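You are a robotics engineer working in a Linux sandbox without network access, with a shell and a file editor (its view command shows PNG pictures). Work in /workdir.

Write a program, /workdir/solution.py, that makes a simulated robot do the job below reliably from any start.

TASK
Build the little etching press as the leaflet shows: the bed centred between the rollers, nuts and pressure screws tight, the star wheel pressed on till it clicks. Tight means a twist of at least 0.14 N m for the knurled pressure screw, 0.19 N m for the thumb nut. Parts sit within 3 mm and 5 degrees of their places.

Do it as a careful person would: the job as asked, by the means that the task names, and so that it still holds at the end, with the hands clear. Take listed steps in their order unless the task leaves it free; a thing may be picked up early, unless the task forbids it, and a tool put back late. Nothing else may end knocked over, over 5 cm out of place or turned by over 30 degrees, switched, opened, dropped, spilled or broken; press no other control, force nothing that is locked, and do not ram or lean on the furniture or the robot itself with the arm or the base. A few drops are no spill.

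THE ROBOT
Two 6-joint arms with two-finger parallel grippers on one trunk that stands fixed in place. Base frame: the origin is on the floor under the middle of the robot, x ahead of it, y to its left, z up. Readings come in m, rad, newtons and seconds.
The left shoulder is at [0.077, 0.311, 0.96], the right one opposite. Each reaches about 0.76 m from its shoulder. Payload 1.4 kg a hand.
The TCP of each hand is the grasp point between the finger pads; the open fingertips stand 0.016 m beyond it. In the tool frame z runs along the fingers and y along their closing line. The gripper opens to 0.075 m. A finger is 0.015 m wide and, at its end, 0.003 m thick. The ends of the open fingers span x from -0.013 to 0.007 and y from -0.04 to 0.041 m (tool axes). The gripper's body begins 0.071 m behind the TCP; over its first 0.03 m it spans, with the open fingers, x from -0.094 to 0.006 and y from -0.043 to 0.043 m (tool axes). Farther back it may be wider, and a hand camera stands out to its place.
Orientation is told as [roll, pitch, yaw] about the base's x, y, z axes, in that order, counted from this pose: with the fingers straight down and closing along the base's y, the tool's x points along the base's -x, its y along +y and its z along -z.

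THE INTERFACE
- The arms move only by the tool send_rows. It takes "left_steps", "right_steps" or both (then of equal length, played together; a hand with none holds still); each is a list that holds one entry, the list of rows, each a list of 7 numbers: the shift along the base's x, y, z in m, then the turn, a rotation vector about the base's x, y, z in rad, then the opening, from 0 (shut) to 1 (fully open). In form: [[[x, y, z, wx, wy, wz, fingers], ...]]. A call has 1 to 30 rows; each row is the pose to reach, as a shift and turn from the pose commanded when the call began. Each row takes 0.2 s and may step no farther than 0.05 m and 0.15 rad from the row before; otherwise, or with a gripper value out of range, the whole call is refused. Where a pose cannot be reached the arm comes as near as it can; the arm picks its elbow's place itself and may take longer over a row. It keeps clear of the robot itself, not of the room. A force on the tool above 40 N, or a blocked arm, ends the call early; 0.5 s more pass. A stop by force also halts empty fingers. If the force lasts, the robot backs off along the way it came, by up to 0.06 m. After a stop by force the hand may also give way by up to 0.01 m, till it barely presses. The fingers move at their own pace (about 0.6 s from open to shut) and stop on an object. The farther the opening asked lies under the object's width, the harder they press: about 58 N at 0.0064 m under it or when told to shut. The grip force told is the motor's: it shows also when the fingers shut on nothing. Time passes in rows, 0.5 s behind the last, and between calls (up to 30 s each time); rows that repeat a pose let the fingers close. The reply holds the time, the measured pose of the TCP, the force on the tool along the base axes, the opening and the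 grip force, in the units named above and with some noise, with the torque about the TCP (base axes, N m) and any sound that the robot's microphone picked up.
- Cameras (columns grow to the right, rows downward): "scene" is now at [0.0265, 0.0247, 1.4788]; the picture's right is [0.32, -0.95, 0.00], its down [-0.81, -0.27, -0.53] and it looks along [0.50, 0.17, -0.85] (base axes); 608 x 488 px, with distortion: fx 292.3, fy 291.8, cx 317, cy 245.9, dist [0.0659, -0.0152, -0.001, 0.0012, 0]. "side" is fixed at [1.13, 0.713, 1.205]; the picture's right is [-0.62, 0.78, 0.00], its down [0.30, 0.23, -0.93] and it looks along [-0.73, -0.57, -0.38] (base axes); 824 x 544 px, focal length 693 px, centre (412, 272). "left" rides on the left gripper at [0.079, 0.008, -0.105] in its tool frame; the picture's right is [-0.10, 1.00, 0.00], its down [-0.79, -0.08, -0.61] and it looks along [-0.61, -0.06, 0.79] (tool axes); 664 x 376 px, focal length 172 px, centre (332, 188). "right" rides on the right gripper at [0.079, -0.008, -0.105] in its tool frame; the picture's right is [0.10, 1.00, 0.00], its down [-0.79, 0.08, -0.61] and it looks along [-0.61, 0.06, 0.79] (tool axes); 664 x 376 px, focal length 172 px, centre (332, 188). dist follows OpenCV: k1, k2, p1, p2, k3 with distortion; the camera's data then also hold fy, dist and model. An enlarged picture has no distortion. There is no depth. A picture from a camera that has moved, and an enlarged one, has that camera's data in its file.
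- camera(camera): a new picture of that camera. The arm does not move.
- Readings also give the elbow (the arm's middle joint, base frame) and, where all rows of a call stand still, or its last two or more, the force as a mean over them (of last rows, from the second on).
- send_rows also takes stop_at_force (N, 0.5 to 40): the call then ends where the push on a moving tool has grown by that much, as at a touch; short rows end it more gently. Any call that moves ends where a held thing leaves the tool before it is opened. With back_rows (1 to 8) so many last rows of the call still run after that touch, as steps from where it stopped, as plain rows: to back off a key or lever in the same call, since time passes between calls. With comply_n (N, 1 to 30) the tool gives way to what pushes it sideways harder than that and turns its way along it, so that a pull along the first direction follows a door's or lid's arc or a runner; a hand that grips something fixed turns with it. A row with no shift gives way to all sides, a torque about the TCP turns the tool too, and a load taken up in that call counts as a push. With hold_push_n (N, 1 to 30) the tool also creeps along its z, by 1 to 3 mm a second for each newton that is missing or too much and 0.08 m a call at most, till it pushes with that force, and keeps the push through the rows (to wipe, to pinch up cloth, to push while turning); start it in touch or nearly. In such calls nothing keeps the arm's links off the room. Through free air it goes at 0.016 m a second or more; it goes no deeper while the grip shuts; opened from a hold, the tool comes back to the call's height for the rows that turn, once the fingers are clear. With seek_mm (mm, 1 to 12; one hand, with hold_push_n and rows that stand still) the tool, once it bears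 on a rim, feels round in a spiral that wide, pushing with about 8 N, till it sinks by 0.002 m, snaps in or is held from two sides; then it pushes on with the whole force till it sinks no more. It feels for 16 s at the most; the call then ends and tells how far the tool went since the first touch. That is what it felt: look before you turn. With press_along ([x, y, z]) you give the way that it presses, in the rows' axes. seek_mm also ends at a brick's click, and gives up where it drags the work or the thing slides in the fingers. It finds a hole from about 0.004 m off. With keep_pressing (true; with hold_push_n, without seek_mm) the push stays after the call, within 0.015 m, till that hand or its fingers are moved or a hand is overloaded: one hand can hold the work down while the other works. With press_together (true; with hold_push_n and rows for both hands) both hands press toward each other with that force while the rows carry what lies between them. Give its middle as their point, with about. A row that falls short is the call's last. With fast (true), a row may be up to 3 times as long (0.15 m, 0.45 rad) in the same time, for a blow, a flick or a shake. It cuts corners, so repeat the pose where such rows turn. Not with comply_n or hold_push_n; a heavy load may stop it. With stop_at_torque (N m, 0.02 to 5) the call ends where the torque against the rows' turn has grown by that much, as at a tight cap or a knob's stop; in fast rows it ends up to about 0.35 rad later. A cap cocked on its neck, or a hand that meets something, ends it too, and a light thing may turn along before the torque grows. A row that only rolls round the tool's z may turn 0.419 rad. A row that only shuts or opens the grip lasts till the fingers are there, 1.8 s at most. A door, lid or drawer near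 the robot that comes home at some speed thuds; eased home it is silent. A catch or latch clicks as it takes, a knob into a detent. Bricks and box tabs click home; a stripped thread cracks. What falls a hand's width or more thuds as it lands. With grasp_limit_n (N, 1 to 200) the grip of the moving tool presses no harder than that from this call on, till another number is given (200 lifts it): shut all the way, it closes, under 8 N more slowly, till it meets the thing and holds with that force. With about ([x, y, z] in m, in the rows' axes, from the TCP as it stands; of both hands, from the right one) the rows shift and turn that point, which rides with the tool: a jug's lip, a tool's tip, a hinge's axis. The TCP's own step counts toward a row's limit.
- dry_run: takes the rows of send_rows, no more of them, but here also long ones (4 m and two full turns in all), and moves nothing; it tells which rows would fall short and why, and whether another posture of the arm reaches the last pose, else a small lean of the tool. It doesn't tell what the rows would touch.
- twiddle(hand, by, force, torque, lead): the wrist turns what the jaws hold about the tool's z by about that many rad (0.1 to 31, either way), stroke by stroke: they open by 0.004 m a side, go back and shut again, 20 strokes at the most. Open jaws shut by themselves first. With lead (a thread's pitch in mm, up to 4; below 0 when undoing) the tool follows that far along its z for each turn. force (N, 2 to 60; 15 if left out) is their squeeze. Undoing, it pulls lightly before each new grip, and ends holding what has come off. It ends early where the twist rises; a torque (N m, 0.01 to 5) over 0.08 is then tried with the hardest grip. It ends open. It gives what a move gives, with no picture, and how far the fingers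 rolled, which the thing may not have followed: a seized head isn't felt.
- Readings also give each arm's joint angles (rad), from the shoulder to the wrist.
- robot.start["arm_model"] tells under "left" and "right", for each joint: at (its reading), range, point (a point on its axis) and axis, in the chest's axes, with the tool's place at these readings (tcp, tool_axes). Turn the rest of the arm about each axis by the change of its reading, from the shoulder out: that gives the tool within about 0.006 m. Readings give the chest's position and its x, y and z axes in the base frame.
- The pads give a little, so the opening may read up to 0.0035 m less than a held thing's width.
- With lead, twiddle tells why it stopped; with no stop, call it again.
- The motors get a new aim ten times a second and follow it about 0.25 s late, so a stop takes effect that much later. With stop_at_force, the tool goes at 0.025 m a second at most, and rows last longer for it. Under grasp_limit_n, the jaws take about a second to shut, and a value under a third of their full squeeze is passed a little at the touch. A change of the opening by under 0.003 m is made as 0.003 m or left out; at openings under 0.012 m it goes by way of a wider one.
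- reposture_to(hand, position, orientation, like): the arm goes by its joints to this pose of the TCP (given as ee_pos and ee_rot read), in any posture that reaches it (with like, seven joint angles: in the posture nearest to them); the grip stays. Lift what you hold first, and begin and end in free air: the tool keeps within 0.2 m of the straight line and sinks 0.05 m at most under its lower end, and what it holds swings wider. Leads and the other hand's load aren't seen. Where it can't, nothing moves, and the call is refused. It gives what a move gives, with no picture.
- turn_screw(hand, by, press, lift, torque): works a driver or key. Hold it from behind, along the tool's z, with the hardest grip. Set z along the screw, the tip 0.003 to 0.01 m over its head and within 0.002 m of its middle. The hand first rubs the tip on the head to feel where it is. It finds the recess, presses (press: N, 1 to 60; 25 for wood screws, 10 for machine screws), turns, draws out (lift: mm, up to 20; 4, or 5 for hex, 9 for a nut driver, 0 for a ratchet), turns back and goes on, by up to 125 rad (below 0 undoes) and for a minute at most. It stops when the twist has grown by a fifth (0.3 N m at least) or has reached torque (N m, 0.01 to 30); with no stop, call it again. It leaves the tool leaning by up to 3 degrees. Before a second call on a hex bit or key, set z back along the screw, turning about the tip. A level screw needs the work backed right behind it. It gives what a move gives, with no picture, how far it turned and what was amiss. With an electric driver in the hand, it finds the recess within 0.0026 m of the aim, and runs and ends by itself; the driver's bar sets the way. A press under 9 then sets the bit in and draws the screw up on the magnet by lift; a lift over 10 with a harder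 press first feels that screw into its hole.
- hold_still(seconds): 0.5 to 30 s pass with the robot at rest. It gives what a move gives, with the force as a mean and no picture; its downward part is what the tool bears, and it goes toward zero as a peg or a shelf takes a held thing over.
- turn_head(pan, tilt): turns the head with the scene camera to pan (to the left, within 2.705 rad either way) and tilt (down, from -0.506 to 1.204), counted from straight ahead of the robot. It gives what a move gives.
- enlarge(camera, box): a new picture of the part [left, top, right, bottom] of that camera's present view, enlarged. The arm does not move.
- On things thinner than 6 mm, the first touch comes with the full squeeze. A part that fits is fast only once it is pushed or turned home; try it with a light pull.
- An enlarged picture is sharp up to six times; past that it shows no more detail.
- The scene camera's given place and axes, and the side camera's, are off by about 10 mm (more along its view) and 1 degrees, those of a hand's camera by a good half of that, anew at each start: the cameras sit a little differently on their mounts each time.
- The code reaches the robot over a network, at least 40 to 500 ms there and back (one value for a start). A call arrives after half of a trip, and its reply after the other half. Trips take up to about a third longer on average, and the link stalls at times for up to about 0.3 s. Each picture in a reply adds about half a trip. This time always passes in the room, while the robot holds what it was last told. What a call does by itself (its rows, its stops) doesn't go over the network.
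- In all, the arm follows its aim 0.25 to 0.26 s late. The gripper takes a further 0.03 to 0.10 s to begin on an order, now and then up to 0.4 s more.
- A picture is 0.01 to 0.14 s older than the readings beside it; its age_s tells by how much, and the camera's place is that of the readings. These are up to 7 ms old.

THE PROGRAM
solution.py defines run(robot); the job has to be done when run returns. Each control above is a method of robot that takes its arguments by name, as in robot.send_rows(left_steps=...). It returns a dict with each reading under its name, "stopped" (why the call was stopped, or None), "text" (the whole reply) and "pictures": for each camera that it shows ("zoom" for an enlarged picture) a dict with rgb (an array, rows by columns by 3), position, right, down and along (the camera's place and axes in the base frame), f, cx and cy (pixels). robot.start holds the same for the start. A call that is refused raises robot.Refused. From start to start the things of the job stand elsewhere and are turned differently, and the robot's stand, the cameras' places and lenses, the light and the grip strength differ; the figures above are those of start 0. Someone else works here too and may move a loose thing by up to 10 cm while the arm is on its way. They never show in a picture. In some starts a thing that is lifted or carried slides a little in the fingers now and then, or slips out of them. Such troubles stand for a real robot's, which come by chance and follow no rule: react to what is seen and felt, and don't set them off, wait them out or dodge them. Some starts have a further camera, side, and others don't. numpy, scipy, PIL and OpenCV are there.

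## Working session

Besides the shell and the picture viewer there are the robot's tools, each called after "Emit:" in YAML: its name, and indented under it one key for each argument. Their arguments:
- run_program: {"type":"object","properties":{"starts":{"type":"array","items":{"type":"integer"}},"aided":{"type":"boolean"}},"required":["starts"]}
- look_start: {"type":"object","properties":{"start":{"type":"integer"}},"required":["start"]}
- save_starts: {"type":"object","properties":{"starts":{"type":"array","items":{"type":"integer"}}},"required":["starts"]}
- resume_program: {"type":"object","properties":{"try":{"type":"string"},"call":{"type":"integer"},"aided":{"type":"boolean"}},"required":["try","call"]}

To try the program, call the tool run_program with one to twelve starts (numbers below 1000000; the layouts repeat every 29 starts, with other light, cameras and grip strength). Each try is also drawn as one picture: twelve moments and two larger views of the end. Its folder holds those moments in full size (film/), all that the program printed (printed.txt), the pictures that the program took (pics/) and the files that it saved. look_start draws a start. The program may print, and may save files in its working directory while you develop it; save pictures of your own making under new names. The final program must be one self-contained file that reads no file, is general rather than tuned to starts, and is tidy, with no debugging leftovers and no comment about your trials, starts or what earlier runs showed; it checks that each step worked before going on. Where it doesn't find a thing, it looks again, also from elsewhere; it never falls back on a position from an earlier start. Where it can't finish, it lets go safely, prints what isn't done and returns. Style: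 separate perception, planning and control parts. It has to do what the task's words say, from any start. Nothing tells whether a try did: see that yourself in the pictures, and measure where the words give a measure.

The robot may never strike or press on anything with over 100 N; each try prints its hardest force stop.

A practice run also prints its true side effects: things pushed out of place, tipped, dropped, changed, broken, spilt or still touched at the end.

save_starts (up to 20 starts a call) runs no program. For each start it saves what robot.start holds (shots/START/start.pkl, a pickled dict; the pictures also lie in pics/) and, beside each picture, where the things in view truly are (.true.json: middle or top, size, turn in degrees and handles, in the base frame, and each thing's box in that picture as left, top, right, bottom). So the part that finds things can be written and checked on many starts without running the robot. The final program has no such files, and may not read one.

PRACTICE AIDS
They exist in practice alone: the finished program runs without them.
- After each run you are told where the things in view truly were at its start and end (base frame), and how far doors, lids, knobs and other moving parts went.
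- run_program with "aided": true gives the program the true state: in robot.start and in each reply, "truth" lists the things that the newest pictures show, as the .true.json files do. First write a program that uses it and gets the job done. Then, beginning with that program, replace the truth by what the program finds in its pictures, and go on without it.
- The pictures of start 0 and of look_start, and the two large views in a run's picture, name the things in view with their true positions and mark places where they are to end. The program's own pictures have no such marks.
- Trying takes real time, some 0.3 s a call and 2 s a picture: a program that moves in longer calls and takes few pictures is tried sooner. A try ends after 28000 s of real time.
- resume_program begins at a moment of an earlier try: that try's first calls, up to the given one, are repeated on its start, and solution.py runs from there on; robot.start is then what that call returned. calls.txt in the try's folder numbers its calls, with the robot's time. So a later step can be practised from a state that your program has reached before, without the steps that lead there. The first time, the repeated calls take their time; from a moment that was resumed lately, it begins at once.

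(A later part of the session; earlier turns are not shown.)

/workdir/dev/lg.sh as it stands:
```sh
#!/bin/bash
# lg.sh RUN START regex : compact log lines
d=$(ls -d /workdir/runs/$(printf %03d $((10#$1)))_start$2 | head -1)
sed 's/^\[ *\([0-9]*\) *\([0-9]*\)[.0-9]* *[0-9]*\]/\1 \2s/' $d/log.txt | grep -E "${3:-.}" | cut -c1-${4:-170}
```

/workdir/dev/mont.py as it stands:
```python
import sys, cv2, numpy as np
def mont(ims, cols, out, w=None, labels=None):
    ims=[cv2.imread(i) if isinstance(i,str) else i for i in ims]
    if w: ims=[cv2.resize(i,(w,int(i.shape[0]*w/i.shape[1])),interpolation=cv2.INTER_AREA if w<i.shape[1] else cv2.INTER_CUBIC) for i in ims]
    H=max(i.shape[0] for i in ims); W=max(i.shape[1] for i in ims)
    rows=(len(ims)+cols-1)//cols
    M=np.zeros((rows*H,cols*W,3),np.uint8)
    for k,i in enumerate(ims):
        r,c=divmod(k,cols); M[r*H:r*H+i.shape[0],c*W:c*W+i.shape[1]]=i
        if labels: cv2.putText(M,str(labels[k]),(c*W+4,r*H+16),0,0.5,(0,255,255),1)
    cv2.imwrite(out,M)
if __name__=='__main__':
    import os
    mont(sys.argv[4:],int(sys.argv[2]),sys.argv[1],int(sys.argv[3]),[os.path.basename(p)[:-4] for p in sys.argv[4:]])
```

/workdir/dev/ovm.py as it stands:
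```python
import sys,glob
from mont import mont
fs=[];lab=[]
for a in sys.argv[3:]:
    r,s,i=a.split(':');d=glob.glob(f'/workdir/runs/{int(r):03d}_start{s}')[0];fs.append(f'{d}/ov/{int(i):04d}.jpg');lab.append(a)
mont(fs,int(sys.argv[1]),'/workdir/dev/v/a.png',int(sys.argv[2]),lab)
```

View /workdir/runs/035_start3/film.png

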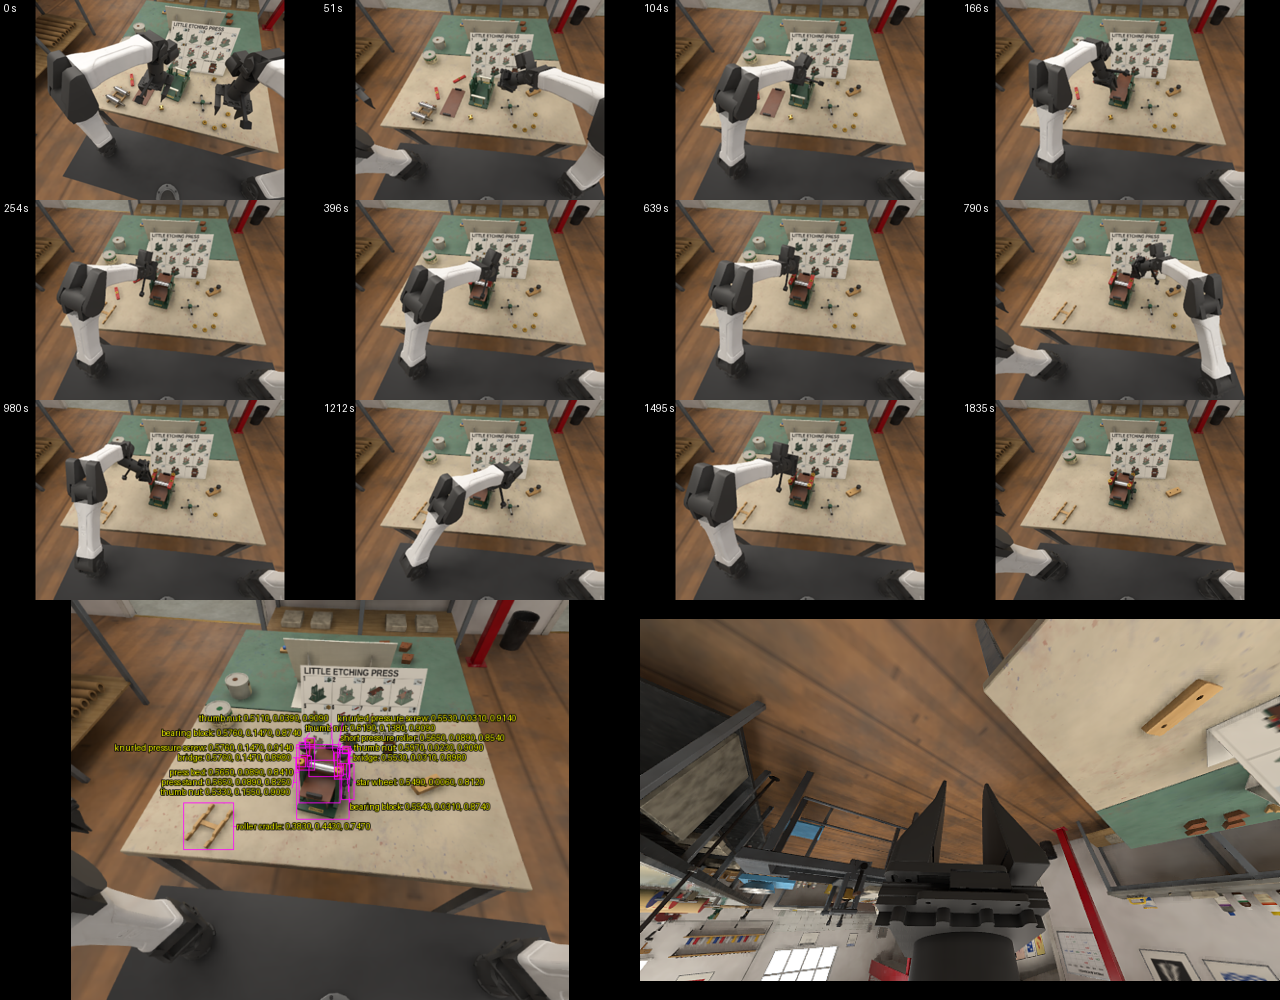

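```bash
cd /workdir; cat src/g_eyes.py src/e_calibration.py
```

```text
# ======================================================================================
# Perception: taking pictures and reading poses from them
# ======================================================================================
SURE, FINGERS_SURE = 0.58, 0.68
STAND_NUDGES = ((0.0004, 0.0004, 0, 0.002), (0.008, 0.008, 0.001, 0.05))
YAW_GUESSES = {STAND: range(0, 180, 10), DRIVE_ROLLER: range(0, 360, 10), PRESSURE_ROLLER: range(0, 180, 10),
               BED: range(0, 180, 6), BLOCK: range(0, 180, 15), BRIDGE: range(0, 180, 10), NUT: [0], SCREW: [0],
               WHEEL: range(0, 90, 8)}
GRIP_PLAY = variances([0.003, 0.0005, 0.003], [0.015, 0.08, 0.015])
STUD_PLAY = variances([0.0004, 0.0004, 0.0001], [0.0005] * 3)
LYING_PLAY = variances([0.002] * 3, [0.01, 0.01, 0.03])
LOCAL_PLAY = variances([0.0008] * 3, [0.003] * 3)
CARRIERS = {HOLDER: (SCREW,), CRADLE: (DRIVE_ROLLER, PRESSURE_ROLLER)}


class Sighting:
    """A pose in the base frame that a picture bears out; the more edges agree, the more evidence."""

    def __init__(self, kind, at, fit):
        self.kind, self.at, self.score = kind, at, fit.score
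        self.evidence = (fit.score - 0.45) * fit.count


def overlapping(kind, at, other, other_at):
    centres = apply(at, solid_balls(kind.solids)[:, :3])
    return Room(0, placed_solids(other, other_at)).gap(centres, 0.0) < 0


def scattered(placed, spread, count):
    """The pose, and poses about it that are evenly drawn from a covariance of twists."""
    steps = np.random.default_rng(0).standard_normal((count, 6)) @ np.linalg.cholesky(spread).T
    return [placed] + [placed @ twist_pose(step) for step in steps]


def nearer_and_farther(placed, middle, reach):
    """Poses along the line of sight to a point of a mesh, within reach, that look a little larger or smaller."""
    sight = apply(placed, middle)
    steps = int(reach / (0.025 * norm(sight)))
    return [moved(placed, 0.025 * k * sight) for k in range(-steps, steps + 1) if k]


class Eyes:
    """The three cameras of the robot."""

    def __init__(self, robot, calibration, bench):
        self.robot, self.calibration, self.bench = robot, calibration, bench
        self.lenses = {name: View(robot.start["pictures"][name]) for name in HANDS + ("scene",)}
        self.table_colours = {}

    def turn_head(self, pan, tilt):
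        self.robot.turn_head(pan=pan, tilt=tilt)
        self.lenses["scene"] = View(self.robot.camera(camera="scene")["pictures"]["scene"])

    def shot(self, arm, points=None):
        """A picture from an arm's camera, or with None from the head's, enlarged about the points."""
        name, near = arm.hand if arm else "scene", []
        lens = self.lenses[name]
        if arm:
            mount = self.calibration.mount(name)
            camera = arm.tool @ mount
            near.append(gripper_screen(arm.width).at(inverse(mount)))
            if arm.held:
                near.append(arm.held.kind.mesh.without_edges().at(inverse(mount) @ arm.grip))
        else:
            camera = self.calibration.camera(name, lens.told)
        low, high = np.zeros(2), lens.size
        if points is not None:
            pixels = np.clip(lens.project(apply(inverse(camera), points)), low, high)
            half = np.clip((np.ptp(pixels, axis=0) / lens.size).max() * 0.53, 1 / 12, 0.5) * lens.size
            middle = np.clip((pixels.min(0) + pixels.max(0)) / 2, half, lens.size - half)
            low, high = middle - half, middle + half
        reply = self.robot.enlarge(camera=name, box=np.r_[low, high].round(1).tolist())
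        return Shot(reply["pictures"]["zoom"], name, self.calibration, near)

    def shot_of(self, arm, kind, at, spare=0.01):
        return self.shot(arm, apply(at, kind.bounds + spare * np.sign(kind.bounds - kind.middle)))

    def track(self, shot, mesh, predict, play, screen, sure=SURE):
        """Fits a mesh where the calibration expects it, and lets the calibration learn from the fit."""
        placed, _, spread = self.calibration.foresee(predict, play)
        prior = placed, np.linalg.inv(spread)
        doubt = math.sqrt(np.trace(spread[:3, :3]))
        fit = refine(shot, mesh, placed, screen, (6, 4, 3, 2, 1.5), prior) if doubt < 0.004 else Fit(placed)
        if fit.score < sure + 0.1:
            guesses = scattered(placed, spread, 4 if doubt < 0.004 else 24)
            guesses += nearer_and_farther(placed, mesh.ends.mean((0, 1)), 2.5 * doubt)
            other = search(shot, mesh, guesses, 0.004 + 2 * doubt, screen, lambda _: prior)
            fit = max(fit, other, key=lambda f: f.score)
        if fit.score >= sure:
            self.calibration.absorb(predict, play, fit)
        return fit

    def track_stand(self, shot):
        """The stand's pose as this camera sees it from here, or None."""
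        cal = self.calibration
        self.table_colours.setdefault(shot.name, ground_colour(shot.rgb.reshape(-1, 3)))
        fit = self.track(shot, self.bench.press().mesh,
                         lambda state: inverse(cal.camera(shot.name, shot.told, state)) @ cal.stand(state),
                         CAMERA_PLAY["scene" if shot.name == "scene" else "hand"],
                         shot.screen(self.bench, STAND, cal.stand(), [STAND] + self.bench.fitted()))
        shot.camera = cal.camera(shot.name, shot.told)
        return shot.camera @ fit.placed if fit.score >= SURE else None

    def follow_stand(self, arm):
        """Like track_stand, for a stand that may have been nudged since it was last seen."""
        for nudge in STAND_NUDGES:
            self.calibration.doubt_stand(nudge)
            stand = self.track_stand(self.shot_of(arm, STAND, self.bench.stand, 0.01 + nudge[0]))
            if stand is not None:
                return stand
        return None

    def track_fingers(self, arm):
        """Learns where the hand's camera sits from how it sees the fingers."""
        cal, reach = self.calibration, arm.width / 2 + 0.022
        corners = itertools.product((-0.045, 0.02), (-reach, reach), (-0.04, 0.025))
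        shot = self.shot(arm, apply(arm.tool, list(corners)))
        fit = self.track(shot, fingers_mesh(arm.width), lambda state: inverse(cal.mount(arm.hand, state)),
                         FINGER_PLAY, None, FINGERS_SURE)
        return fit.score >= FINGERS_SURE

    def lying(self, shot, kind, guesses, radius, without=(), height_doubt=0.002):
        """The best sighting of a part that lies level, about radius from one of the guesses."""
        back, height = inverse(shot.camera), guesses[0][2, 3]
        belief = np.linalg.inv(variances([0.03, 0.03, height_doubt], [0.015, 0.015, 0.3]))

        def level(placed):
            place = shot.cast(shot.project(placed[:3, 3]), height)
            return back @ flat_pose(*place, yaw_of(shot.camera @ placed)), belief

        screen = shot.screen(self.bench, kind, guesses[0], without)
        fit = search(shot, kind.mesh, [back @ g for g in guesses], radius, screen, level)
        at = shot.camera @ fit.placed
        return Sighting(kind, flat_pose(*at[:3, 3], yaw_of(guesses[0] if kind in (NUT, SCREW) else at)), fit)

    def relocate(self, arm, thing, radius=0.015):
        """Looks for a loose part about where it is believed to be; tells whether it is there."""
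        kind = thing.kind
        guesses = [thing.at @ pose(rot_z(yaw * DEG)) for yaw in ((0,) if kind in (NUT, SCREW) else (0, -5, 5))]
        sighting = self.lying(self.shot_of(arm, kind, thing.at, radius), kind, guesses, radius, [thing], 0.003)
        if sighting.score >= SURE:
            thing.at = sighting.at
        return sighting.score >= SURE

    def confirm(self, arm, thing):
        """Measures anew a loose part that this camera has just seen; tells whether it still is there."""
        kind = thing.kind
        shot = self.shot_of(arm, kind, thing.at)
        at = self.closely(shot, kind.mesh, thing.at, LYING_PLAY, shot.screen(self.bench, kind, thing.at, [thing]), 0.004)
        if at is None or apart(at, thing.at)[0] > 0.006:
            return self.relocate(arm, thing)
        thing.at = flat_pose(*at[:3, 3], yaw_of(thing.at if kind in (NUT, SCREW) else at))
        return True

    def closely(self, shot, mesh, at, spread, screen, radius):
        """The pose of a mesh that is known to within a covariance, or to within radius if that fails."""
        placed = inverse(shot.camera) @ at
        fit = refine(shot, mesh, placed, screen, (8, 6, 4, 3, 2, 1.5, 1.5), (placed, np.linalg.inv(spread)))
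        if fit.score < SURE + 0.12:
            wider = np.linalg.inv(4 * spread)
            other = search(shot, mesh, scattered(placed, spread, 12), radius, screen, lambda _: (placed, wider))
            fit = other if other.score > fit.score + 0.03 else fit
        return shot.camera @ fit.placed if fit.score >= SURE - 0.08 else None

    def coloured(self, shot, kind, at):
        """Whether the picture has a kind's colour where the bulk of such a part would be."""
        frame, half, grown = kind.solids[0]
        grid = np.array(list(itertools.product(np.linspace(-0.6, 0.6, 5), repeat=3))) * (half + [grown, grown, 0])
        u, v = np.clip(shot.pixels(apply(at @ frame, grid)), 0, shot.size - 1).astype(int).T
        share = colour_masks(shot.rgb, self.table_colours[shot.name])[kind.patch[0]][v, u].mean()
        log('colour', kind.name, float(share), np.median(shot.rgb[v, u], 0), self.table_colours[shot.name])
        return share > 0.3

    def in_hand(self, arm, shot):
        """Measures anew how the held part sits in the hand; tells whether it was seen there."""
        kind, tool = arm.held.kind, shot.camera @ inverse(self.calibration.mount(arm.hand))
        grip = kind.squared(arm.grip)
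        carry = adjoint(inverse(grip) @ shift(*PINCH))
        spread = carry @ GRIP_PLAY @ carry.T + variances(np.zeros(5), [0.05 * (kind is WHEEL)])
        meshes = shot.near[:1] + self.bench.screen(shot.camera, apply(tool @ grip, kind.middle), kind.radius)
        at = self.closely(shot, kind.mesh, tool @ grip, spread, join(*meshes), 0.012)
        if at is not None:
            arm.grip = kind.nearest(inverse(tool) @ at, arm.grip)
        return at is not None

    def stand_nearby(self, shot, at, without=()):
        """The stand's pose from a close picture of a piece of it and a pose that is nearly right, or None."""
        focus = apply(shot.camera, 0.15 * unit(shot.rays(shot.size / 2)))
        carry = adjoint(inverse(at) @ pose(position=focus))
        screen = shot.screen(self.bench, STAND, at, [STAND] + self.bench.fitted())
        return self.closely(shot, self.bench.press(without).mesh, at, carry @ LOCAL_PLAY @ carry.T, screen, 0.004)

    def studs(self, shot, at):
        """The stand's pose freed of the little play that the bridges have on the studs."""
        placed = inverse(shot.camera) @ at
        fit = refine(shot, STAND.mesh, placed, shot.screen(self.bench, STAND, at, [STAND]), (4, 3, 2, 1.5),
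                     (placed, np.linalg.inv(STUD_PLAY)))
        log('studs', fit.score, fit.count, (pose_twist(inverse(placed) @ fit.placed) * 1000).round(2))
        return shot.camera @ fit.placed if fit.score >= SURE else at

    def candidates(self, shot, kinds, table, without=(), height_doubt=0.002):
        """For each patch of a fitting colour and size, the sighting of each of the kinds that it may be."""
        patches, found = shot.patches(table), []
        for kind in kinds:
            colour, least, most, height = kind.patch
            for pixel, area in patches.get(colour, ()):
                if least < area * 1e6 < most:
                    x, y, _ = shot.cast(pixel, table + kind.rest + height / 1000)
                    guesses = [flat_pose(x, y, table + kind.rest, yaw * DEG) for yaw in YAW_GUESSES[kind]]
                    radius = 0.008 + 0.35 * kind.radius
                    found.append(self.lying(shot, kind, guesses, radius, without, height_doubt))
        return [s for s in found if s.score > SURE - 0.1]

    def overview(self):
        """Three pictures from the head that cover what the arms reach."""
        return [self.shot(None, [(x, y + side, self.bench.table) for x in (0.22, 0.85) for side in (-0.24, 0.24)])
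                for y in (0.07, -0.33, 0.47)]

    def find_stand(self):
        """Looks from the head for the bare stand, by its colour; tells whether it was found."""
        for shot in self.overview():
            found = self.candidates(shot, [STAND], self.bench.table, [STAND], 0.03)
            for sighting in sorted(found, key=lambda s: -s.evidence)[:1]:
                self.calibration.doubt_stand([0.02, 0.02, 0.03, 0.05], sighting.at)
                if self.track_stand(self.shot_of(None, STAND, sighting.at, 0.02)) is not None:
                    return True
        return False

    def find_stand_again(self):
        """Looks from the head for the stand all about its last place; tells whether it was found."""
        bench = self.bench
        guesses = [bench.stand @ pose(rot_z(yaw * DEG)) for yaw in range(-36, 37, 6)]
        sighting = self.lying(self.shot_of(None, STAND, bench.stand, 0.1), bench.press(), guesses, 0.11,
                              [STAND] + bench.fitted())
        if sighting.score > SURE - 0.1:
            self.calibration.doubt_stand([0.005, 0.005, 0, 0.02], sighting.at)
        return self.track_stand(self.shot_of(None, STAND, bench.stand, 0.02)) is not None

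    def drop_moved(self, shots):
        """Takes off the bench the loose parts that the pictures show to be gone from their places."""
        for thing in [t for kind in PARTS for t in self.bench.loose(kind) if not t.carried]:
            middle = apply(thing.at, thing.kind.middle)
            shot = min(shots, key=lambda s: np.abs(s.pixels(middle) / s.size - 0.5).max())
            placed, mesh = inverse(shot.camera) @ thing.at, thing.kind.mesh
            screen = shot.screen(self.bench, thing.kind, thing.at, [thing])
            in_sight = len(Outline(shot, mesh, placed, screen)) > 0.6 * len(Outline(shot, mesh, placed))
            if in_sight and self.lying(shot, thing.kind, [thing.at], 0.008, [thing]).score < SURE \
                    and not self.relocate(None, thing):
                self.bench.things.remove(thing)

    def add_missing(self, arm, shots):
        """Puts on the bench those parts in the pictures that it lacks, each after a closer look."""
        bench = self.bench
        found = [s for shot in shots for s in self.candidates(shot, bench.lacking(), bench.table)]
        for sighting in sorted(found, key=lambda s: -s.evidence):
            kind = sighting.kind
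            if kind not in bench.lacking() or any(other not in CARRIERS and overlapping(kind, sighting.at, other, at)
                                                  for other, at in bench.placed()):
                continue
            shot = self.shot_of(arm, kind, sighting.at)
            rivals = [self.lying(shot, other, [sighting.at @ pose(rot_z(yaw * DEG)) for yaw in YAW_GUESSES[other]], 0.012)
                      for other in PARTS if other.patch == kind.patch]
            best = max(rivals, key=lambda s: s.evidence)
            if best.score >= SURE and best.kind in bench.lacking():
                bench.things.append(Thing(best.kind, best.at))

    def add_carriers(self):
        """Puts the holder under the screws and the cradle under the rollers, where each pair is laid out."""
        for carrier, kinds in CARRIERS.items():
            pair = [t.at[:3, 3] for kind in kinds for t in self.bench.loose(kind)]
            if len(pair) == 2 and norm(pair[0] - pair[1]) < 0.09:
                self.bench.things = [t for t in self.bench.things if t.kind is not carrier]
                (x, y, _), (dx, dy, _) = (pair[0] + pair[1]) / 2, pair[0] - pair[1]
                at = flat_pose(x, y, self.bench.table, math.atan2(dy, dx))
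                guesses = [at @ pose(rot_z(yaw * DEG)) for yaw in (0, -7, 7)]
                sighting = self.lying(self.shot_of(None, carrier, at), carrier, guesses, 0.01)
                self.bench.things.append(Thing(carrier, sighting.at if sighting.score > SURE - 0.1 else at))
# ======================================================================================
# Perception: where the arms and the cameras truly are
# ======================================================================================
def variances(*spreads):
    return np.diag(np.concatenate([np.ravel(s) for s in spreads]) ** 2)


JOINT_SPREAD, MOUNT_SPREAD = [0.008, 0.012, 0.015, 0.06, 0.025, 0.06], [0.006, 0.006, 0.013] + [0.012] * 3
ARM_SPREAD = JOINT_SPREAD + MOUNT_SPREAD + [0.003] * 3 + [0.015] * 3
FINGER_PLAY = variances([0.0003] * 3, [0.004] * 3)
USUAL_TABLE_HEIGHT = 0.75
CAMERA_PLAY = {"scene": variances([0.0002] * 3, [0.0004] * 3), "hand": variances([0.0008] * 3, [0.003] * 3)}


class Calibration:
    """A Kalman filter over the errors of both arms and of the three cameras, and over the stand's pose."""
    SLOTS = {"left": slice(0, 18), "right": slice(18, 36), "scene": slice(36, 42), "stand": slice(42, 46)}

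    def __init__(self, start):
        self.mounts = {hand: inverse(read_pose(start, hand)) @ View(start["pictures"][hand]).told for hand in HANDS}
        self.state = np.r_[np.zeros(44), USUAL_TABLE_HEIGHT, 0]
        self.covariance = variances(ARM_SPREAD, ARM_SPREAD, [0.01, 0.01, 0.022], [0.018] * 3, np.zeros(4))

    def _slot(self, name, state):
        return (self.state if state is None else state)[self.SLOTS[name]]

    def chain(self, hand, state=None):
        errors = self._slot(hand, state)
        return Chain(hand, errors[:6].copy(), errors[12:])

    def mount(self, hand, state=None):
        return self.mounts[hand] @ twist_pose(self._slot(hand, state)[6:12])

    def posture(self, hand, told):
        """The joint readings that go with the pose told for a hand's camera."""
        return joint_angles(hand, told @ inverse(self.mounts[hand]))

    def camera(self, name, told, state=None):
        if name == "scene":
            return told @ twist_pose(self._slot(name, state))
        return self.chain(name, state).tool(self.posture(name, told)) @ self.mount(name, state)

    def stand(self, state=None):
        return flat_pose(*self._slot("stand", state))

    def doubt_stand(self, spreads, at=None):
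        """Widens what is believed of the stand's x, y, z and yaw, about a new pose if one is given."""
        slot = self.SLOTS["stand"]
        if at is not None:
            self.state[slot] = np.r_[at[:3, 3], wrap(yaw_of(at), math.pi)]
        self.covariance[slot, slot] += variances(spreads)

    def pin_stand(self):
        """Takes the stand's present pose as the frame that all later errors are counted in."""
        slot, p = self.SLOTS["stand"], self.covariance
        self.covariance = p - p[:, slot] @ np.linalg.pinv(p[slot, slot]) @ p[slot]

    def foresee(self, predict, play, state=None):
        """The pose in a camera's frame that predict makes of the state, its slopes and its covariance."""
        state = self.state if state is None else state
        placed = predict(state)
        back = inverse(placed)
        changes = np.array([back @ predict(state + 1e-6 * e) for e in np.eye(len(state))]) / 1e-6
        slopes = changes[:, (0, 1, 2, 2, 0, 1), (3, 3, 3, 1, 2, 0)].T
        return placed, slopes, slopes @ self.covariance @ slopes.T + adjoint(back) @ play @ adjoint(back).T

    def absorb(self, predict, play, fit):
        """Takes in a fit that was made under the prior from foresee."""
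        state = self.state
        for _ in range(3):
            placed, slopes, spread = self.foresee(predict, play, state)
            gain = self.covariance @ slopes.T @ np.linalg.inv(spread)
            state = self.state + gain @ (pose_twist(inverse(placed) @ fit.placed) + slopes @ (state - self.state))
        left = np.linalg.inv(np.linalg.inv(spread) + fit.information)
        self.state, self.covariance = state, self.covariance - gain @ (spread - left) @ gain.T
```

```bash
cd /workdir; cat src/c_parts.py; cd dev; ./lg.sh 35 1 "close|track" 130 | sed -n 24,50p
```

```text
# ======================================================================================
# The kit and the gripper: shapes for seeing, solids for planning. Sizes are in mm.
# ======================================================================================
def stand_mesh():
    side = [(80, 14.5), (80, 23.5), (66, 33.6), (57.2, 51), (54, 79), (54, 149.7), (9.4, 149.7), (6.4, 146.7)]
    side += arc(0, 71.3, 6.4, 0, -60, 2)
    plate = prism(side + [(0, 64.9)] + [(-x, z) for x, z in side[::-1]], -7, 7, 0.9)
    window = prism(arc(30, 117.4, 11.1, 0, 180, 5) + arc(30, 71.5, 11.1, 180, 360, 5), -7, 7, 0.9, hole=True)
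    stud = lathe([(2.9, 149.7), (2.9, 169), (1.9, 170)], 12)
    post = lathe([(4.8, 14.5), (4.8, 82.4)], 12)
    half = join(join(plate, window, window.at(mm(-60))).at(mm(0, 59) @ UPRIGHT), stud.at(mm(44, 59)),
                stud.at(mm(-44, 59)), prism(rectangle(6, 46.2, 1.5, 1), 82.4, 88.9).at(mm(84)),
                post.at(mm(84, 34)), post.at(mm(84, -34)))
    return join(half, half.at(HALF_TURN), prism(rectangle(112, 66, 6.7), 2.5, 14.5, 1.1))


def roller_mesh(end):
    return lathe([(5, -end), (5.8, 0.8 - end), (5.8, -50.1), (7.8, -50.1), (7.8, -45), (18, -45), (18, 45), (7.8, 45),
                  (7.8, 50.1), (5.8, 50.1), (5.8, 65.2), (5, 66)], 28).at(Z_TO_Y)


def bed_mesh():
    handle = prism(rectangle(5, 25, 1.5, 1), 5, 21.7, 1).at(mm(104))
    return join(prism(rectangle(110, 50.5, 3), 0, 5), handle, handle.at(HALF_TURN))


def block_mesh():
    side = [(4.6, 0), (5.9, 2), (5.9, 26), (4.6, 28)]
    web = prism(side + [(-x, z) for x, z in side[::-1]], -7.5, 7.5).at(UPRIGHT)
    flange = prism(rectangle(13, 2), 3, 25, 0.8).at(mm(0, 9.5))
    return join(web, flange, flange.at(HALF_TURN))


def bridge_mesh():
    hole = lathe([(3.45, 0), (3.45, 11)], 14, hole=True)
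    return join(prism(rectangle(55, 11, 4), 0, 11), hole.at(mm(44)), hole.at(mm(-44)),
                lathe([(9.5, 11), (9.5, 15.7)], 20), lathe([(4.3, 11), (4.3, 15.7)], 16, hole=True))


def nut_mesh():
    return join(lathe([(7.47, 0), (7.47, 5), (12.85, 5), (12.85, 14.8)], 28),
                lathe([(3.07, 0), (3.07, 14.8)], 14, hole=True))


def screw_mesh():
    return lathe([(3, 0), (3.9, 1), (3.9, 17.5), (7.8, 17.5), (7.8, 20.5), (3.9, 20.5), (3.9, 38.7), (14.5, 38.7),
                  (14.5, 50.8)], 28)


def wheel_mesh():
    spoke = join(lathe([(3.5, 12), (3.5, 50.5)], 12).at(Z_TO_X), ball(7.75).at(mm(54.5))).at(mm(0, 0, 7.5))
    return join(lathe([(13, 0.5), (13, 25), (11, 27)], 24), *(spoke.at(m) for m in turns(4)))


def cradle_mesh():
    top = [(70, 14), (50, 14), (38, 2), (26, 14)]
    rail = prism([(70, 0)] + top + [(-x, z) for x, z in top[::-1]] + [(-70, 0)], -5, 5).at(mm(0, 36) @ UPRIGHT)
    return join(rail, rail.at(HALF_TURN), prism(rectangle(10, 31), 0, 6))


def fingers_mesh(width):
    stations = ((-61.5, -90.4, 21.6), (-52.6, -88.4, 20.7), (-46.6, -70.9, 18.9), (-38.6, -52.4, 16),
                (-28.6, -44.2, 12.4), (-18.6, -35.8, 8.7), (-8.6, -27.3, 5.9), (1.4, -18.8, 4.9),
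                (11.9, -6.1, 3.6), (13.4, -3.7, 2.6))
    halves = []
    for way in (1, -1):
        rings = []
        for z, back, thickness in stations:
            front, inner = 5.6 + 0.0143 * (13.4 - z), 500 * width - 0.2 + 0.05 * (13.4 - z)
            ring = [(front, inner + thickness), (back, inner + thickness), (back, inner), (front, inner)]
            rings.append([(x / 1000, way * y / 1000, z / 1000) for x, y in ring[::way]])
        halves.append(loft(rings))
    both = join(*halves)
    low = both.ends[:, :, 2].min(1) > -0.055
    return Mesh(both.corners, both.normals, both.signs, both.ends[low], both.sides[low], both.sharp[low] & False)


def gripper_screen(width):
    return join(fingers_mesh(width), prism(rectangle(50, 45), -140, -62).at(mm(-44))).without_edges()


def turns(count, axis=2):
    return pose(axis_turn(axis, np.arange(count) * 2 * math.pi / count))


def box(x, y, z, radius=0.0, frame=np.eye(4)):
    """A solid from the ranges of its core along x, y, z, grown by radius across z."""
    spans = np.array([x, y, z], float) / 1000
    return frame @ shift(*spans.mean(1)), np.ptp(spans, axis=1) / 2, radius / 1000


def rod(radius, low, high, frame=np.eye(4)):
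    return box((0, 0), (0, 0), (low, high), radius, frame)


def both_ways(*solids):
    return [(m @ frame, half, radius) for frame, half, radius in solids for m in turns(2)]


PINCH, NAIL = np.array([0.001, 0.0, 0.007]), np.array([0.004, 0.0, 0.0145])


def pinches(points, yaws, tilts, by=PINCH):
    """Tool poses that bring a place between the fingertips to the points (mm) at the angles given (degrees)."""
    yaw, tilt = (a.ravel() * DEG for a in np.meshgrid(yaws, tilts, indexing="ij"))
    axes = rot_z(yaw) @ rot_y(-tilt) @ FINGERS_DOWN
    return np.concatenate([pose(axes, np.array(point) / 1000 - axes @ by) for point in points])


class Kind:
    """What is known of a sort of part.

    patch: the colour, the least and the most area (mm2) and the height (mm) of the patch that gives it away.
    alike: the turns that leave it the same. axis: the one that it is round about.
    grasps: the tool poses that hold it, at the opening width. rest: its origin's height as it is laid out."""

    def __init__(self, name, count, mesh, solids, patch=None, alike=turns(2), axis=None, grasps=None, width=0, rest=0):
        self.name, self.count, self.mesh, self.solids, self.patch = name, count, mesh, solids, patch
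        self.alike, self.axis, self.grasps, self.width, self.rest = alike, axis, grasps, width / 1000, rest / 1000
        corners = mesh.corners.reshape(-1, 3)
        self.bounds = np.array(list(itertools.product(*zip(corners.min(0), corners.max(0)))))
        self.middle = self.bounds.mean(0)
        self.radius = float(np.linalg.norm(corners - self.middle, axis=1).max())

    def nearest(self, at, near):
        """The pose that looks the same as at and is turned least from near."""
        if self.axis is None or self is WHEEL:
            return at
        spin = rotvec(at[:3, :3].T @ near[:3, :3])[self.axis]
        return at @ pose(axis_turn(self.axis, spin))

    def squared(self, grip):
        """The pose in the tool's frame in which both pads lie flat against the part, if grip is near it."""
        if self.axis is None:
            across, centres = grip[:3, :3] @ self.grasps[0][:3, 1], apply(self.alike @ self.grasps[0], PINCH[None])[:, 0]
        else:
            across, centres = EY - grip[1, self.axis] * grip[:3, self.axis], np.zeros((1, 3))
        turn = turn_onto(across * np.sign(across[1]), EY)
        flat = turned_about(grip, PINCH, turn)
        off = min(apply(flat, centres)[:, 1], key=abs)
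        return moved(flat, -off * EY) if norm(turn) < 0.12 and abs(off) < 0.004 else grip


TILTS, STEEP_TILTS = np.arange(-10, 51, 5), np.arange(-10, 61, 5)
ROLLER_GRASPS = pinches([(0, y, 3) for y in range(-16, 17, 4)], (90, -90), np.arange(15, 41, 5))
STAND = Kind("stand", 1, stand_mesh(), both_ways(
    box((-54, 54), (52, 66), (0, 150)), box((-80, 80), (52, 66), (0, 34)), box((78, 90), (-46, 46), (0, 89)),
    rod(3, 150, 170, mm(44, 59)), rod(3, 150, 170, mm(-44, 59))) + [box((-112, 112), (-66, 66), (0, 15))],
    ("green", 9000, 50000, 50))
DRIVE_ROLLER = Kind("long drive roller", 1, roller_mesh(90.3), [rod(18, -45, 45, Z_TO_Y), rod(6, -90, 66, Z_TO_Y)],
                    ("steel", 500, 3500, 8), turns(48, 1), 1, ROLLER_GRASPS, 36, 25)
PRESSURE_ROLLER = Kind("short pressure roller", 1, roller_mesh(66),
                       [rod(18, -45, 45, Z_TO_Y), rod(6, -66, 66, Z_TO_Y)], ("steel", 500, 3500, 8),
                       np.concatenate([turns(48, 1), HALF_TURN @ turns(48, 1)]), 1, ROLLER_GRASPS, 36, 25)
BED = Kind("bed", 1, bed_mesh(),
           [box((-110, 110), (-50, 50), (0, 5))] + both_ways(box((99, 109), (-25, 25), (0, 22))),
           ("brown", 7000, 30000, 5), grasps=pinches([(-104, 0, 19)], (90, -90), TILTS), width=10)
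BLOCK = Kind("bearing block", 2, block_mesh(), [box((-13, 13), (-11.5, 11.5), (0, 28))], ("brass", 120, 1600, 14),
             grasps=pinches([(0, 0, 24.5)], (0,), TILTS), width=23)
BRIDGE = Kind("bridge", 2, bridge_mesh(), [box((-51, 51), (-7, 7), (0, 11), 4), rod(9.5, 0, 16)],
              ("red", 500, 4000, 9), grasps=pinches([(x, 0, 11.5) for x in (0, -22, -44)], (0,), TILTS), width=22)
NUT = Kind("thumb nut", 4, nut_mesh(), [rod(13, 5, 15), rod(7.6, 0, 5)], ("brass", 120, 1600, 10), turns(36), 2,
           pinches([(0, 0, 11)], (0,), STEEP_TILTS), 26)
SCREW = Kind("pressure screw", 2, screw_mesh(), [rod(14.7, 39, 51), rod(4, 0, 39), rod(8, 17, 21)],
             ("black", 300, 1400, 45), turns(36), 2, pinches([(0, 0, 45)], (0,), STEEP_TILTS), 29, 2)
WHEEL = Kind("star wheel", 1, wheel_mesh(), [rod(13, 0, 27)] + both_ways(
    rod(3.5, 0, 50, mm(0, 0, 7.5) @ Z_TO_X), rod(3.5, 0, 50, mm(0, 0, 7.5) @ Z_TO_Y),
    rod(7.7, 0, 15.5, mm(54.5)), rod(7.7, 0, 15.5, mm(0, 54.5))), ("green", 250, 1400, 16), turns(36), 2,
    pinches([(0, 0, 24)], (0,), TILTS), 26)
HOLDER = Kind("screw holder", 1, prism(rectangle(52, 22, 3.5, 2), 0, 19.5), [box((-52, 52), (-22, 22), (0, 20))])
CRADLE = Kind("roller cradle", 1, cradle_mesh(),
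              both_ways(box((-70, 70), (31, 41), (0, 14))) + [box((-10, 10), (-31, 31), (0, 6))])
MAKESHIFT_GRASPS = {
    BLOCK: (pinches([(0, 0, 20)], range(0, 180, 15), range(0, 56, 5)), 0.048),
    BRIDGE: (np.concatenate([pinches([(0, 0, 12)], range(0, 180, 15), range(0, 56, 5), NAIL),
                             pinches([(-48, 0, 3)], range(-24, 25, 8), range(30, 51, 5), NAIL)]), 0.04)}
PARTS = (DRIVE_ROLLER, PRESSURE_ROLLER, BED, BLOCK, BRIDGE, NUT, SCREW, WHEEL)
44 57s track 24 right 0.78 n366 f447 innov [0.1, -0.1, 0.1, 1.1, 1.3, 0.1] resid [0.1, -0.1, 0.1, 1.0, 1.1, 0.0]
45 57s track 25 right 0.75 n1067 f311 innov [-0.4, -0.8, 0.2, -0.9, -0.1, 1.0] resid [-0.4, -0.4, 0.1, -0.3, 0.2, 0.9]
47 64s track 26 scene 0.82 n999 f1172 innov [-0.1, 0.0, -0.1, 0.3, -0.1, -0.3] resid [-0.0, -0.0, -0.0, 0.0, 0.0, -0.0]
70 82s close 46 left long drive roller 0.81 n326 f331 [0.0, 0.9, -0.1, 4.9, 1.2, -0.7]
74 87s close 47 left long drive roller 0.86 n341 f320 [1.5, -1.8, 0.7, 6.2, -0.6, -6.3]
80 94s close 48 left long drive roller 0.81 n326 f320 [-0.1, 0.7, -0.3, 7.5, -0.2, 4.5]
82 99s track 49 left 0.75 n859 f205 innov [1.2, 0.4, 1.0, -1.5, -3.0, 1.8] resid [0.9, 0.1, 0.8, -1.3, -2.1, 1.1]
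83 99s close 50 left long drive roller 0.80 n300 f293 [0.0, -0.0, -0.0, 4.0, 0.6, 6.4]
83 99s close 51 left  0.80 n913 f293 [0.2, 0.1, 0.2, -0.0, -1.6, 0.9]
90 107s close 52 left long drive roller 0.80 n315 f312 [0.1, 0.1, -0.0, 6.4, -0.4, 6.2]
90 107s close 53 left  0.80 n852 f312 [0.7, 0.2, 0.4, 0.1, -1.1, 0.4]
97 116s close 54 left long drive roller 0.82 n323 f310 [0.2, 0.1, -0.1, 8.9, 0.1, 4.6]
97 116s close 55 left  0.81 n855 f310 [-0.2, -0.7, 0.8, -0.8, -1.4, -0.1]
101 121s close 56 left long drive roller 0.80 n320 f313 [0.1, 0.1, -0.0, 5.0, 0.2, 6.4]
101 121s close 57 left  0.80 n857 f313 [0.3, 0.8, -0.2, 0.3, -0.5, 0.8]
110 132s close 58 left long drive roller 0.79 n316 f310 [-0.0, -0.1, -0.2, 9.9, -0.4, 2.3]
110 132s close 59 left  0.80 n875 f310 [0.0, -0.7, 0.3, -0.6, -0.3, -0.3]
117 142s close 60 left long drive roller 0.81 n323 f314 [0.2, 0.1, 0.0, 6.3, 0.5, 3.5]
117 142s close 61 left  0.80 n884 f314 [-0.0, 0.0, 0.4, -0.2, -0.5, -0.1]
122 147s close 62 left long drive roller 0.80 n321 f311 [0.1, -0.1, -0.1, 2.3, -0.1, 5.3]
122 147s close 63 left  0.80 n885 f311 [-0.5, 0.1, -0.9, 0.5, 0.8, -0.6]
128 154s close 64 left long drive roller 0.80 n322 f312 [0.0, -0.1, -0.1, 7.1, -1.2, 2.4]
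128 154s close 65 left  0.81 n873 f312 [0.6, 0.5, 0.5, -0.2, -0.3, 1.1]
130 156s close 66 left long drive roller 0.80 n315 f310 [0.0, 0.0, 0.0, 2.1, 0.9, 4.1]
130 156s close 67 left  0.81 n858 f310 [-0.4, 0.1, -0.7, -0.3, 1.1, -0.4]
137 169s close 68 left long drive roller 0.83 n327 f321 [0.1, 0.0, 0.1, -0.8, 0.4, 6.3]
141 178s track 69 scene 0.82 n996 f1172 innov [-0.1, -0.1, -0.1, 0.1, -0.0, -0.2] resid [-0.0, -0.0, -0.0, -0.0, 0.0, -0.0]
```

```bash
cd /workdir/dev; python ovm.py 2 700 35:1:52 35:1:53 35:1:49 35:1:48; cat ../src/f_bench.py; grep -n "LEAFLET" -B22 -A14 ../src/i_plans.py | sed -n 1,60p
```

```text
# ======================================================================================
# Perception: what is on the table
# ======================================================================================
class Thing:
    """A part at a pose. Once it is fitted to the press the pose counts from the stand."""

    def __init__(self, kind, at):
        self.kind, self.at, self.fitted, self.carried = kind, at, False, False


class Bench:
    """What is believed to be where."""

    def __init__(self, calibration):
        self.calibration, self.things, self.ground = calibration, [], np.zeros((0, 2), np.float32)

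    def note_ground(self):
        """Wherever things lie there is table; so there is between them."""
        feet = [apply(at, kind.bounds)[:, :2] for kind, at in self.placed()]
        self.ground = cv2.convexHull(np.concatenate([self.ground] + feet).astype(np.float32))[:, 0]

    def covers(self, points):
        return np.array([cv2.pointPolygonTest(self.ground, (float(x), float(y)), False) >= 0 for x, y, _ in points])

    @property
    def stand(self):
        return self.calibration.stand()

    @property
    def table(self):
        return self.stand[2, 3]

    def fitted(self):
        return [t for t in self.things if t.fitted]

    def press(self, without=()):
        """The stand with the parts on it as one kind. Of the parts only the bridges, which sit firm, show edges."""
        parts = [(t.kind.mesh if t.kind is BRIDGE else t.kind.mesh.without_edges()).at(t.at)
                 for t in self.fitted() if t not in without]
        return Kind(STAND.name, 1, join(STAND.mesh, *parts), STAND.solids)

    def loose(self, kind):
        return [t for t in self.things if t.kind is kind and not t.fitted]

    def lacking(self):
        return [kind for kind in PARTS if sum(t.kind is kind for t in self.things) < kind.count]

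    def placed(self, without=()):
        """The kind and the pose of everything but the things named and those in a hand."""
        stand = self.stand
        rest = [(t.kind, stand @ t.at if t.fitted else t.at) for t in self.things
                if t not in without and not t.carried]
        return rest if STAND in without else [(STAND, stand)] + rest

    def room(self, without=()):
        return Room(self.table, [solid for kind, at in self.placed(without) for solid in placed_solids(kind, at)])

    def screen(self, camera, centre, radius, without=()):
        """In a camera's frame, the meshes that may hide some of a ball."""
        back, sight = inverse(camera), centre - camera[:3, 3]
        meshes = []
        for kind, at in self.placed(without):
            middle = apply(at, kind.middle) - camera[:3, 3]
            share = np.clip(middle @ sight / (sight @ sight), 0, 1)
            if norm(middle - share * sight) < kind.radius + share * radius:
                meshes.append(kind.mesh.without_edges().at(back @ at))
        return meshes


def ground_colour(pixels):
    """The table's colour, from pixels of which the lighter half mostly shows it."""
    return np.median(pixels[pixels.sum(1) >= np.median(pixels.sum(1))], 0) * 0.96


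def colour_masks(rgb, table_colour):
    """The pixels of each of the kit's colours, told by how they differ from the table's."""
    red, green, blue = np.log((cv2.GaussianBlur(rgb, (0, 0), 0.8) + 5.0) / (table_colour + 5.0)).transpose(2, 0, 1)
    warm, cool, light = red - green, blue - green, (red + green + blue) / 3
    return {"green": (warm < -0.18) & (light < -0.2),
            "brown": (warm > 0.12) & (warm < 0.36) & (np.abs(cool) < 0.11) & (light < -0.18),
            "red": (warm > 0.45) & (cool > -0.12),
            "brass": (cool < -0.42) & (warm < 0.35),
            "black": (light < -0.72) & (np.abs(warm) < 0.17) & (cool > 0.03),
            "steel": (cool > 0.085) & (warm < -0.02) & (light > -0.05)}


def within_reach(points):
    return (points[..., 0] > 0.15) & np.any(
        [np.linalg.norm(points[..., :2] - shoulder_of(hand)[:2], axis=-1) < 0.76 for hand in HANDS], 0)


class Shot(View):
    """A view with its camera's best known pose and, in the camera's frame, the meshes that ride before it."""

    def __init__(self, picture, name, calibration, near=()):
        super().__init__(picture)
        self.name, self.near = name, list(near)
        self.camera = calibration.camera(name, self.told)

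    def cast(self, pixels, height):
        """Where the pixels' rays meet a level plane."""
        rays = self.rays(pixels) @ self.camera[:3, :3].T
        return self.camera[:3, 3] + rays * (height - self.camera[2, 3]) / np.minimum(rays[..., 2:], -0.02)

    def pixels(self, points):
        return self.project(apply(inverse(self.camera), points))

    def screen(self, bench, kind, at, without):
        meshes = self.near + bench.screen(self.camera, apply(at, kind.middle), kind.radius, without)
        return join(*meshes) if meshes else None

    def patches(self, table):
        """By colour, the middle pixel and the area in square metres of each patch within the arms' reach."""
        grid = np.stack(np.meshgrid(*map(np.arange, self.size)), -1)
        ground = self.cast(grid, table)
        inside = within_reach(ground)
        if inside.sum() < 100:
            return {}
        masks = colour_masks(self.rgb, ground_colour(self.rgb[inside]))
        found = {}
        for colour, mask in masks.items():
            joined = cv2.morphologyEx(np.uint8(mask & inside), cv2.MORPH_CLOSE, np.ones((3, 3), np.uint8))
            _, _, stats, middles = cv2.connectedComponentsWithStats(joined)
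            ranges = np.linalg.norm(self.cast(middles, table) - self.camera[:3, 3], axis=1)
            found[colour] = list(zip(middles, stats[:, cv2.CC_STAT_AREA] * (ranges / self.f) ** 2))[1:]
        return found
43-    while len(chosen) < min(count, len(postures)):
44-        chosen.append(int(spans[chosen].min(0).argmax()))
45-    tours = ([start] + [postures[k] for k in order] for order in itertools.permutations(chosen))
46-    return min(tours, key=lambda tour: np.abs(np.diff(tour, axis=0)).max(1).sum())[1:]
47-
48-
49-class Seat:
50-    """A part's place in the stand's frame, and the straight way there along the part's own z or the stand's.
51-
52-    entry: how far out it first may touch. hover: how far out the way begins. slack: the shifts (mm) and
53-    turns (degrees), in the stand's axes, that may stay when it sets out.
54-    fall: how far it may be left to slide down by itself where the hand can't follow."""
55-
56-    def __init__(self, kind, at, entry, hover, slack, fall=0):
57-        self.kind, self.at, self.slack, self.out = kind, at, slack, at[:3, 2]
58-        self.upright = self.out[2] > 0.5
59-        self.entry, self.hover, self.fall = entry / 1000, hover / 1000, fall / 1000
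60-
61-
62-ROLLER_SLACK = (1.2, 0.6, 2), (0.8, 20, 0.8)
63-THREAD_SLACK = (0.4, 0.4, 1.5), (1.2, 1.2, 20)
64-LEFT_SCREW, RIGHT_SCREW = (Seat(SCREW, mm(0, y, 148.3), 17.7, 27, THREAD_SLACK) for y in (59, -59))
65:LEAFLET = (
66-    [Seat(DRIVE_ROLLER, mm(0, 0, 71.7), 86, 97, ROLLER_SLACK, fall=12)],
67-    [Seat(BED, mm(0, 0, 89.7), 60, 88, ((1, 0.5, 2), (1.5, 0.8, 0.35)))],
68-    [Seat(PRESSURE_ROLLER, mm(0, 0, 113.6), 44, 55, ROLLER_SLACK)],
69-    [Seat(BLOCK, mm(0, y, 119.5), 30.2, 40, ((0.8, 0.6, 2), (2, 2, 2))) for y in (59, -59)],
70-    [Seat(BRIDGE, mm(0, y, 150.3), 19.7, 30, ((0.45, 0.45, 1.5), (2, 1, 0.5))) for y in (59, -59)],
71-    [Seat(NUT, mm(44, y, 161.8), 9, 18, THREAD_SLACK) for y in (59, -59)],
72-    [Seat(NUT, mm(-44, y, 161.8), 9, 18, THREAD_SLACK) for y in (59, -59)],
73-    [LEFT_SCREW],
74-    [RIGHT_SCREW],
75-    [Seat(WHEEL, mm(0, -70, 71.7) @ UPRIGHT, 20.3, 32, ((0.5, 1.5, 0.5), (1.5, 20, 1.5)))])
76-PICK_HOVER, TURN_HOVER = 0.04, 0.022
77-PICK_SPARE, RELEASE_SPARE, TURN_SPARE = 0.016, 0.008, 0.012
78-FEASIBLE = 0.15
79-BRACE_POINT, FINGERTIP = np.array([0, 0.066, 0.048]), np.array([0.001, 0, 0.0145])
```

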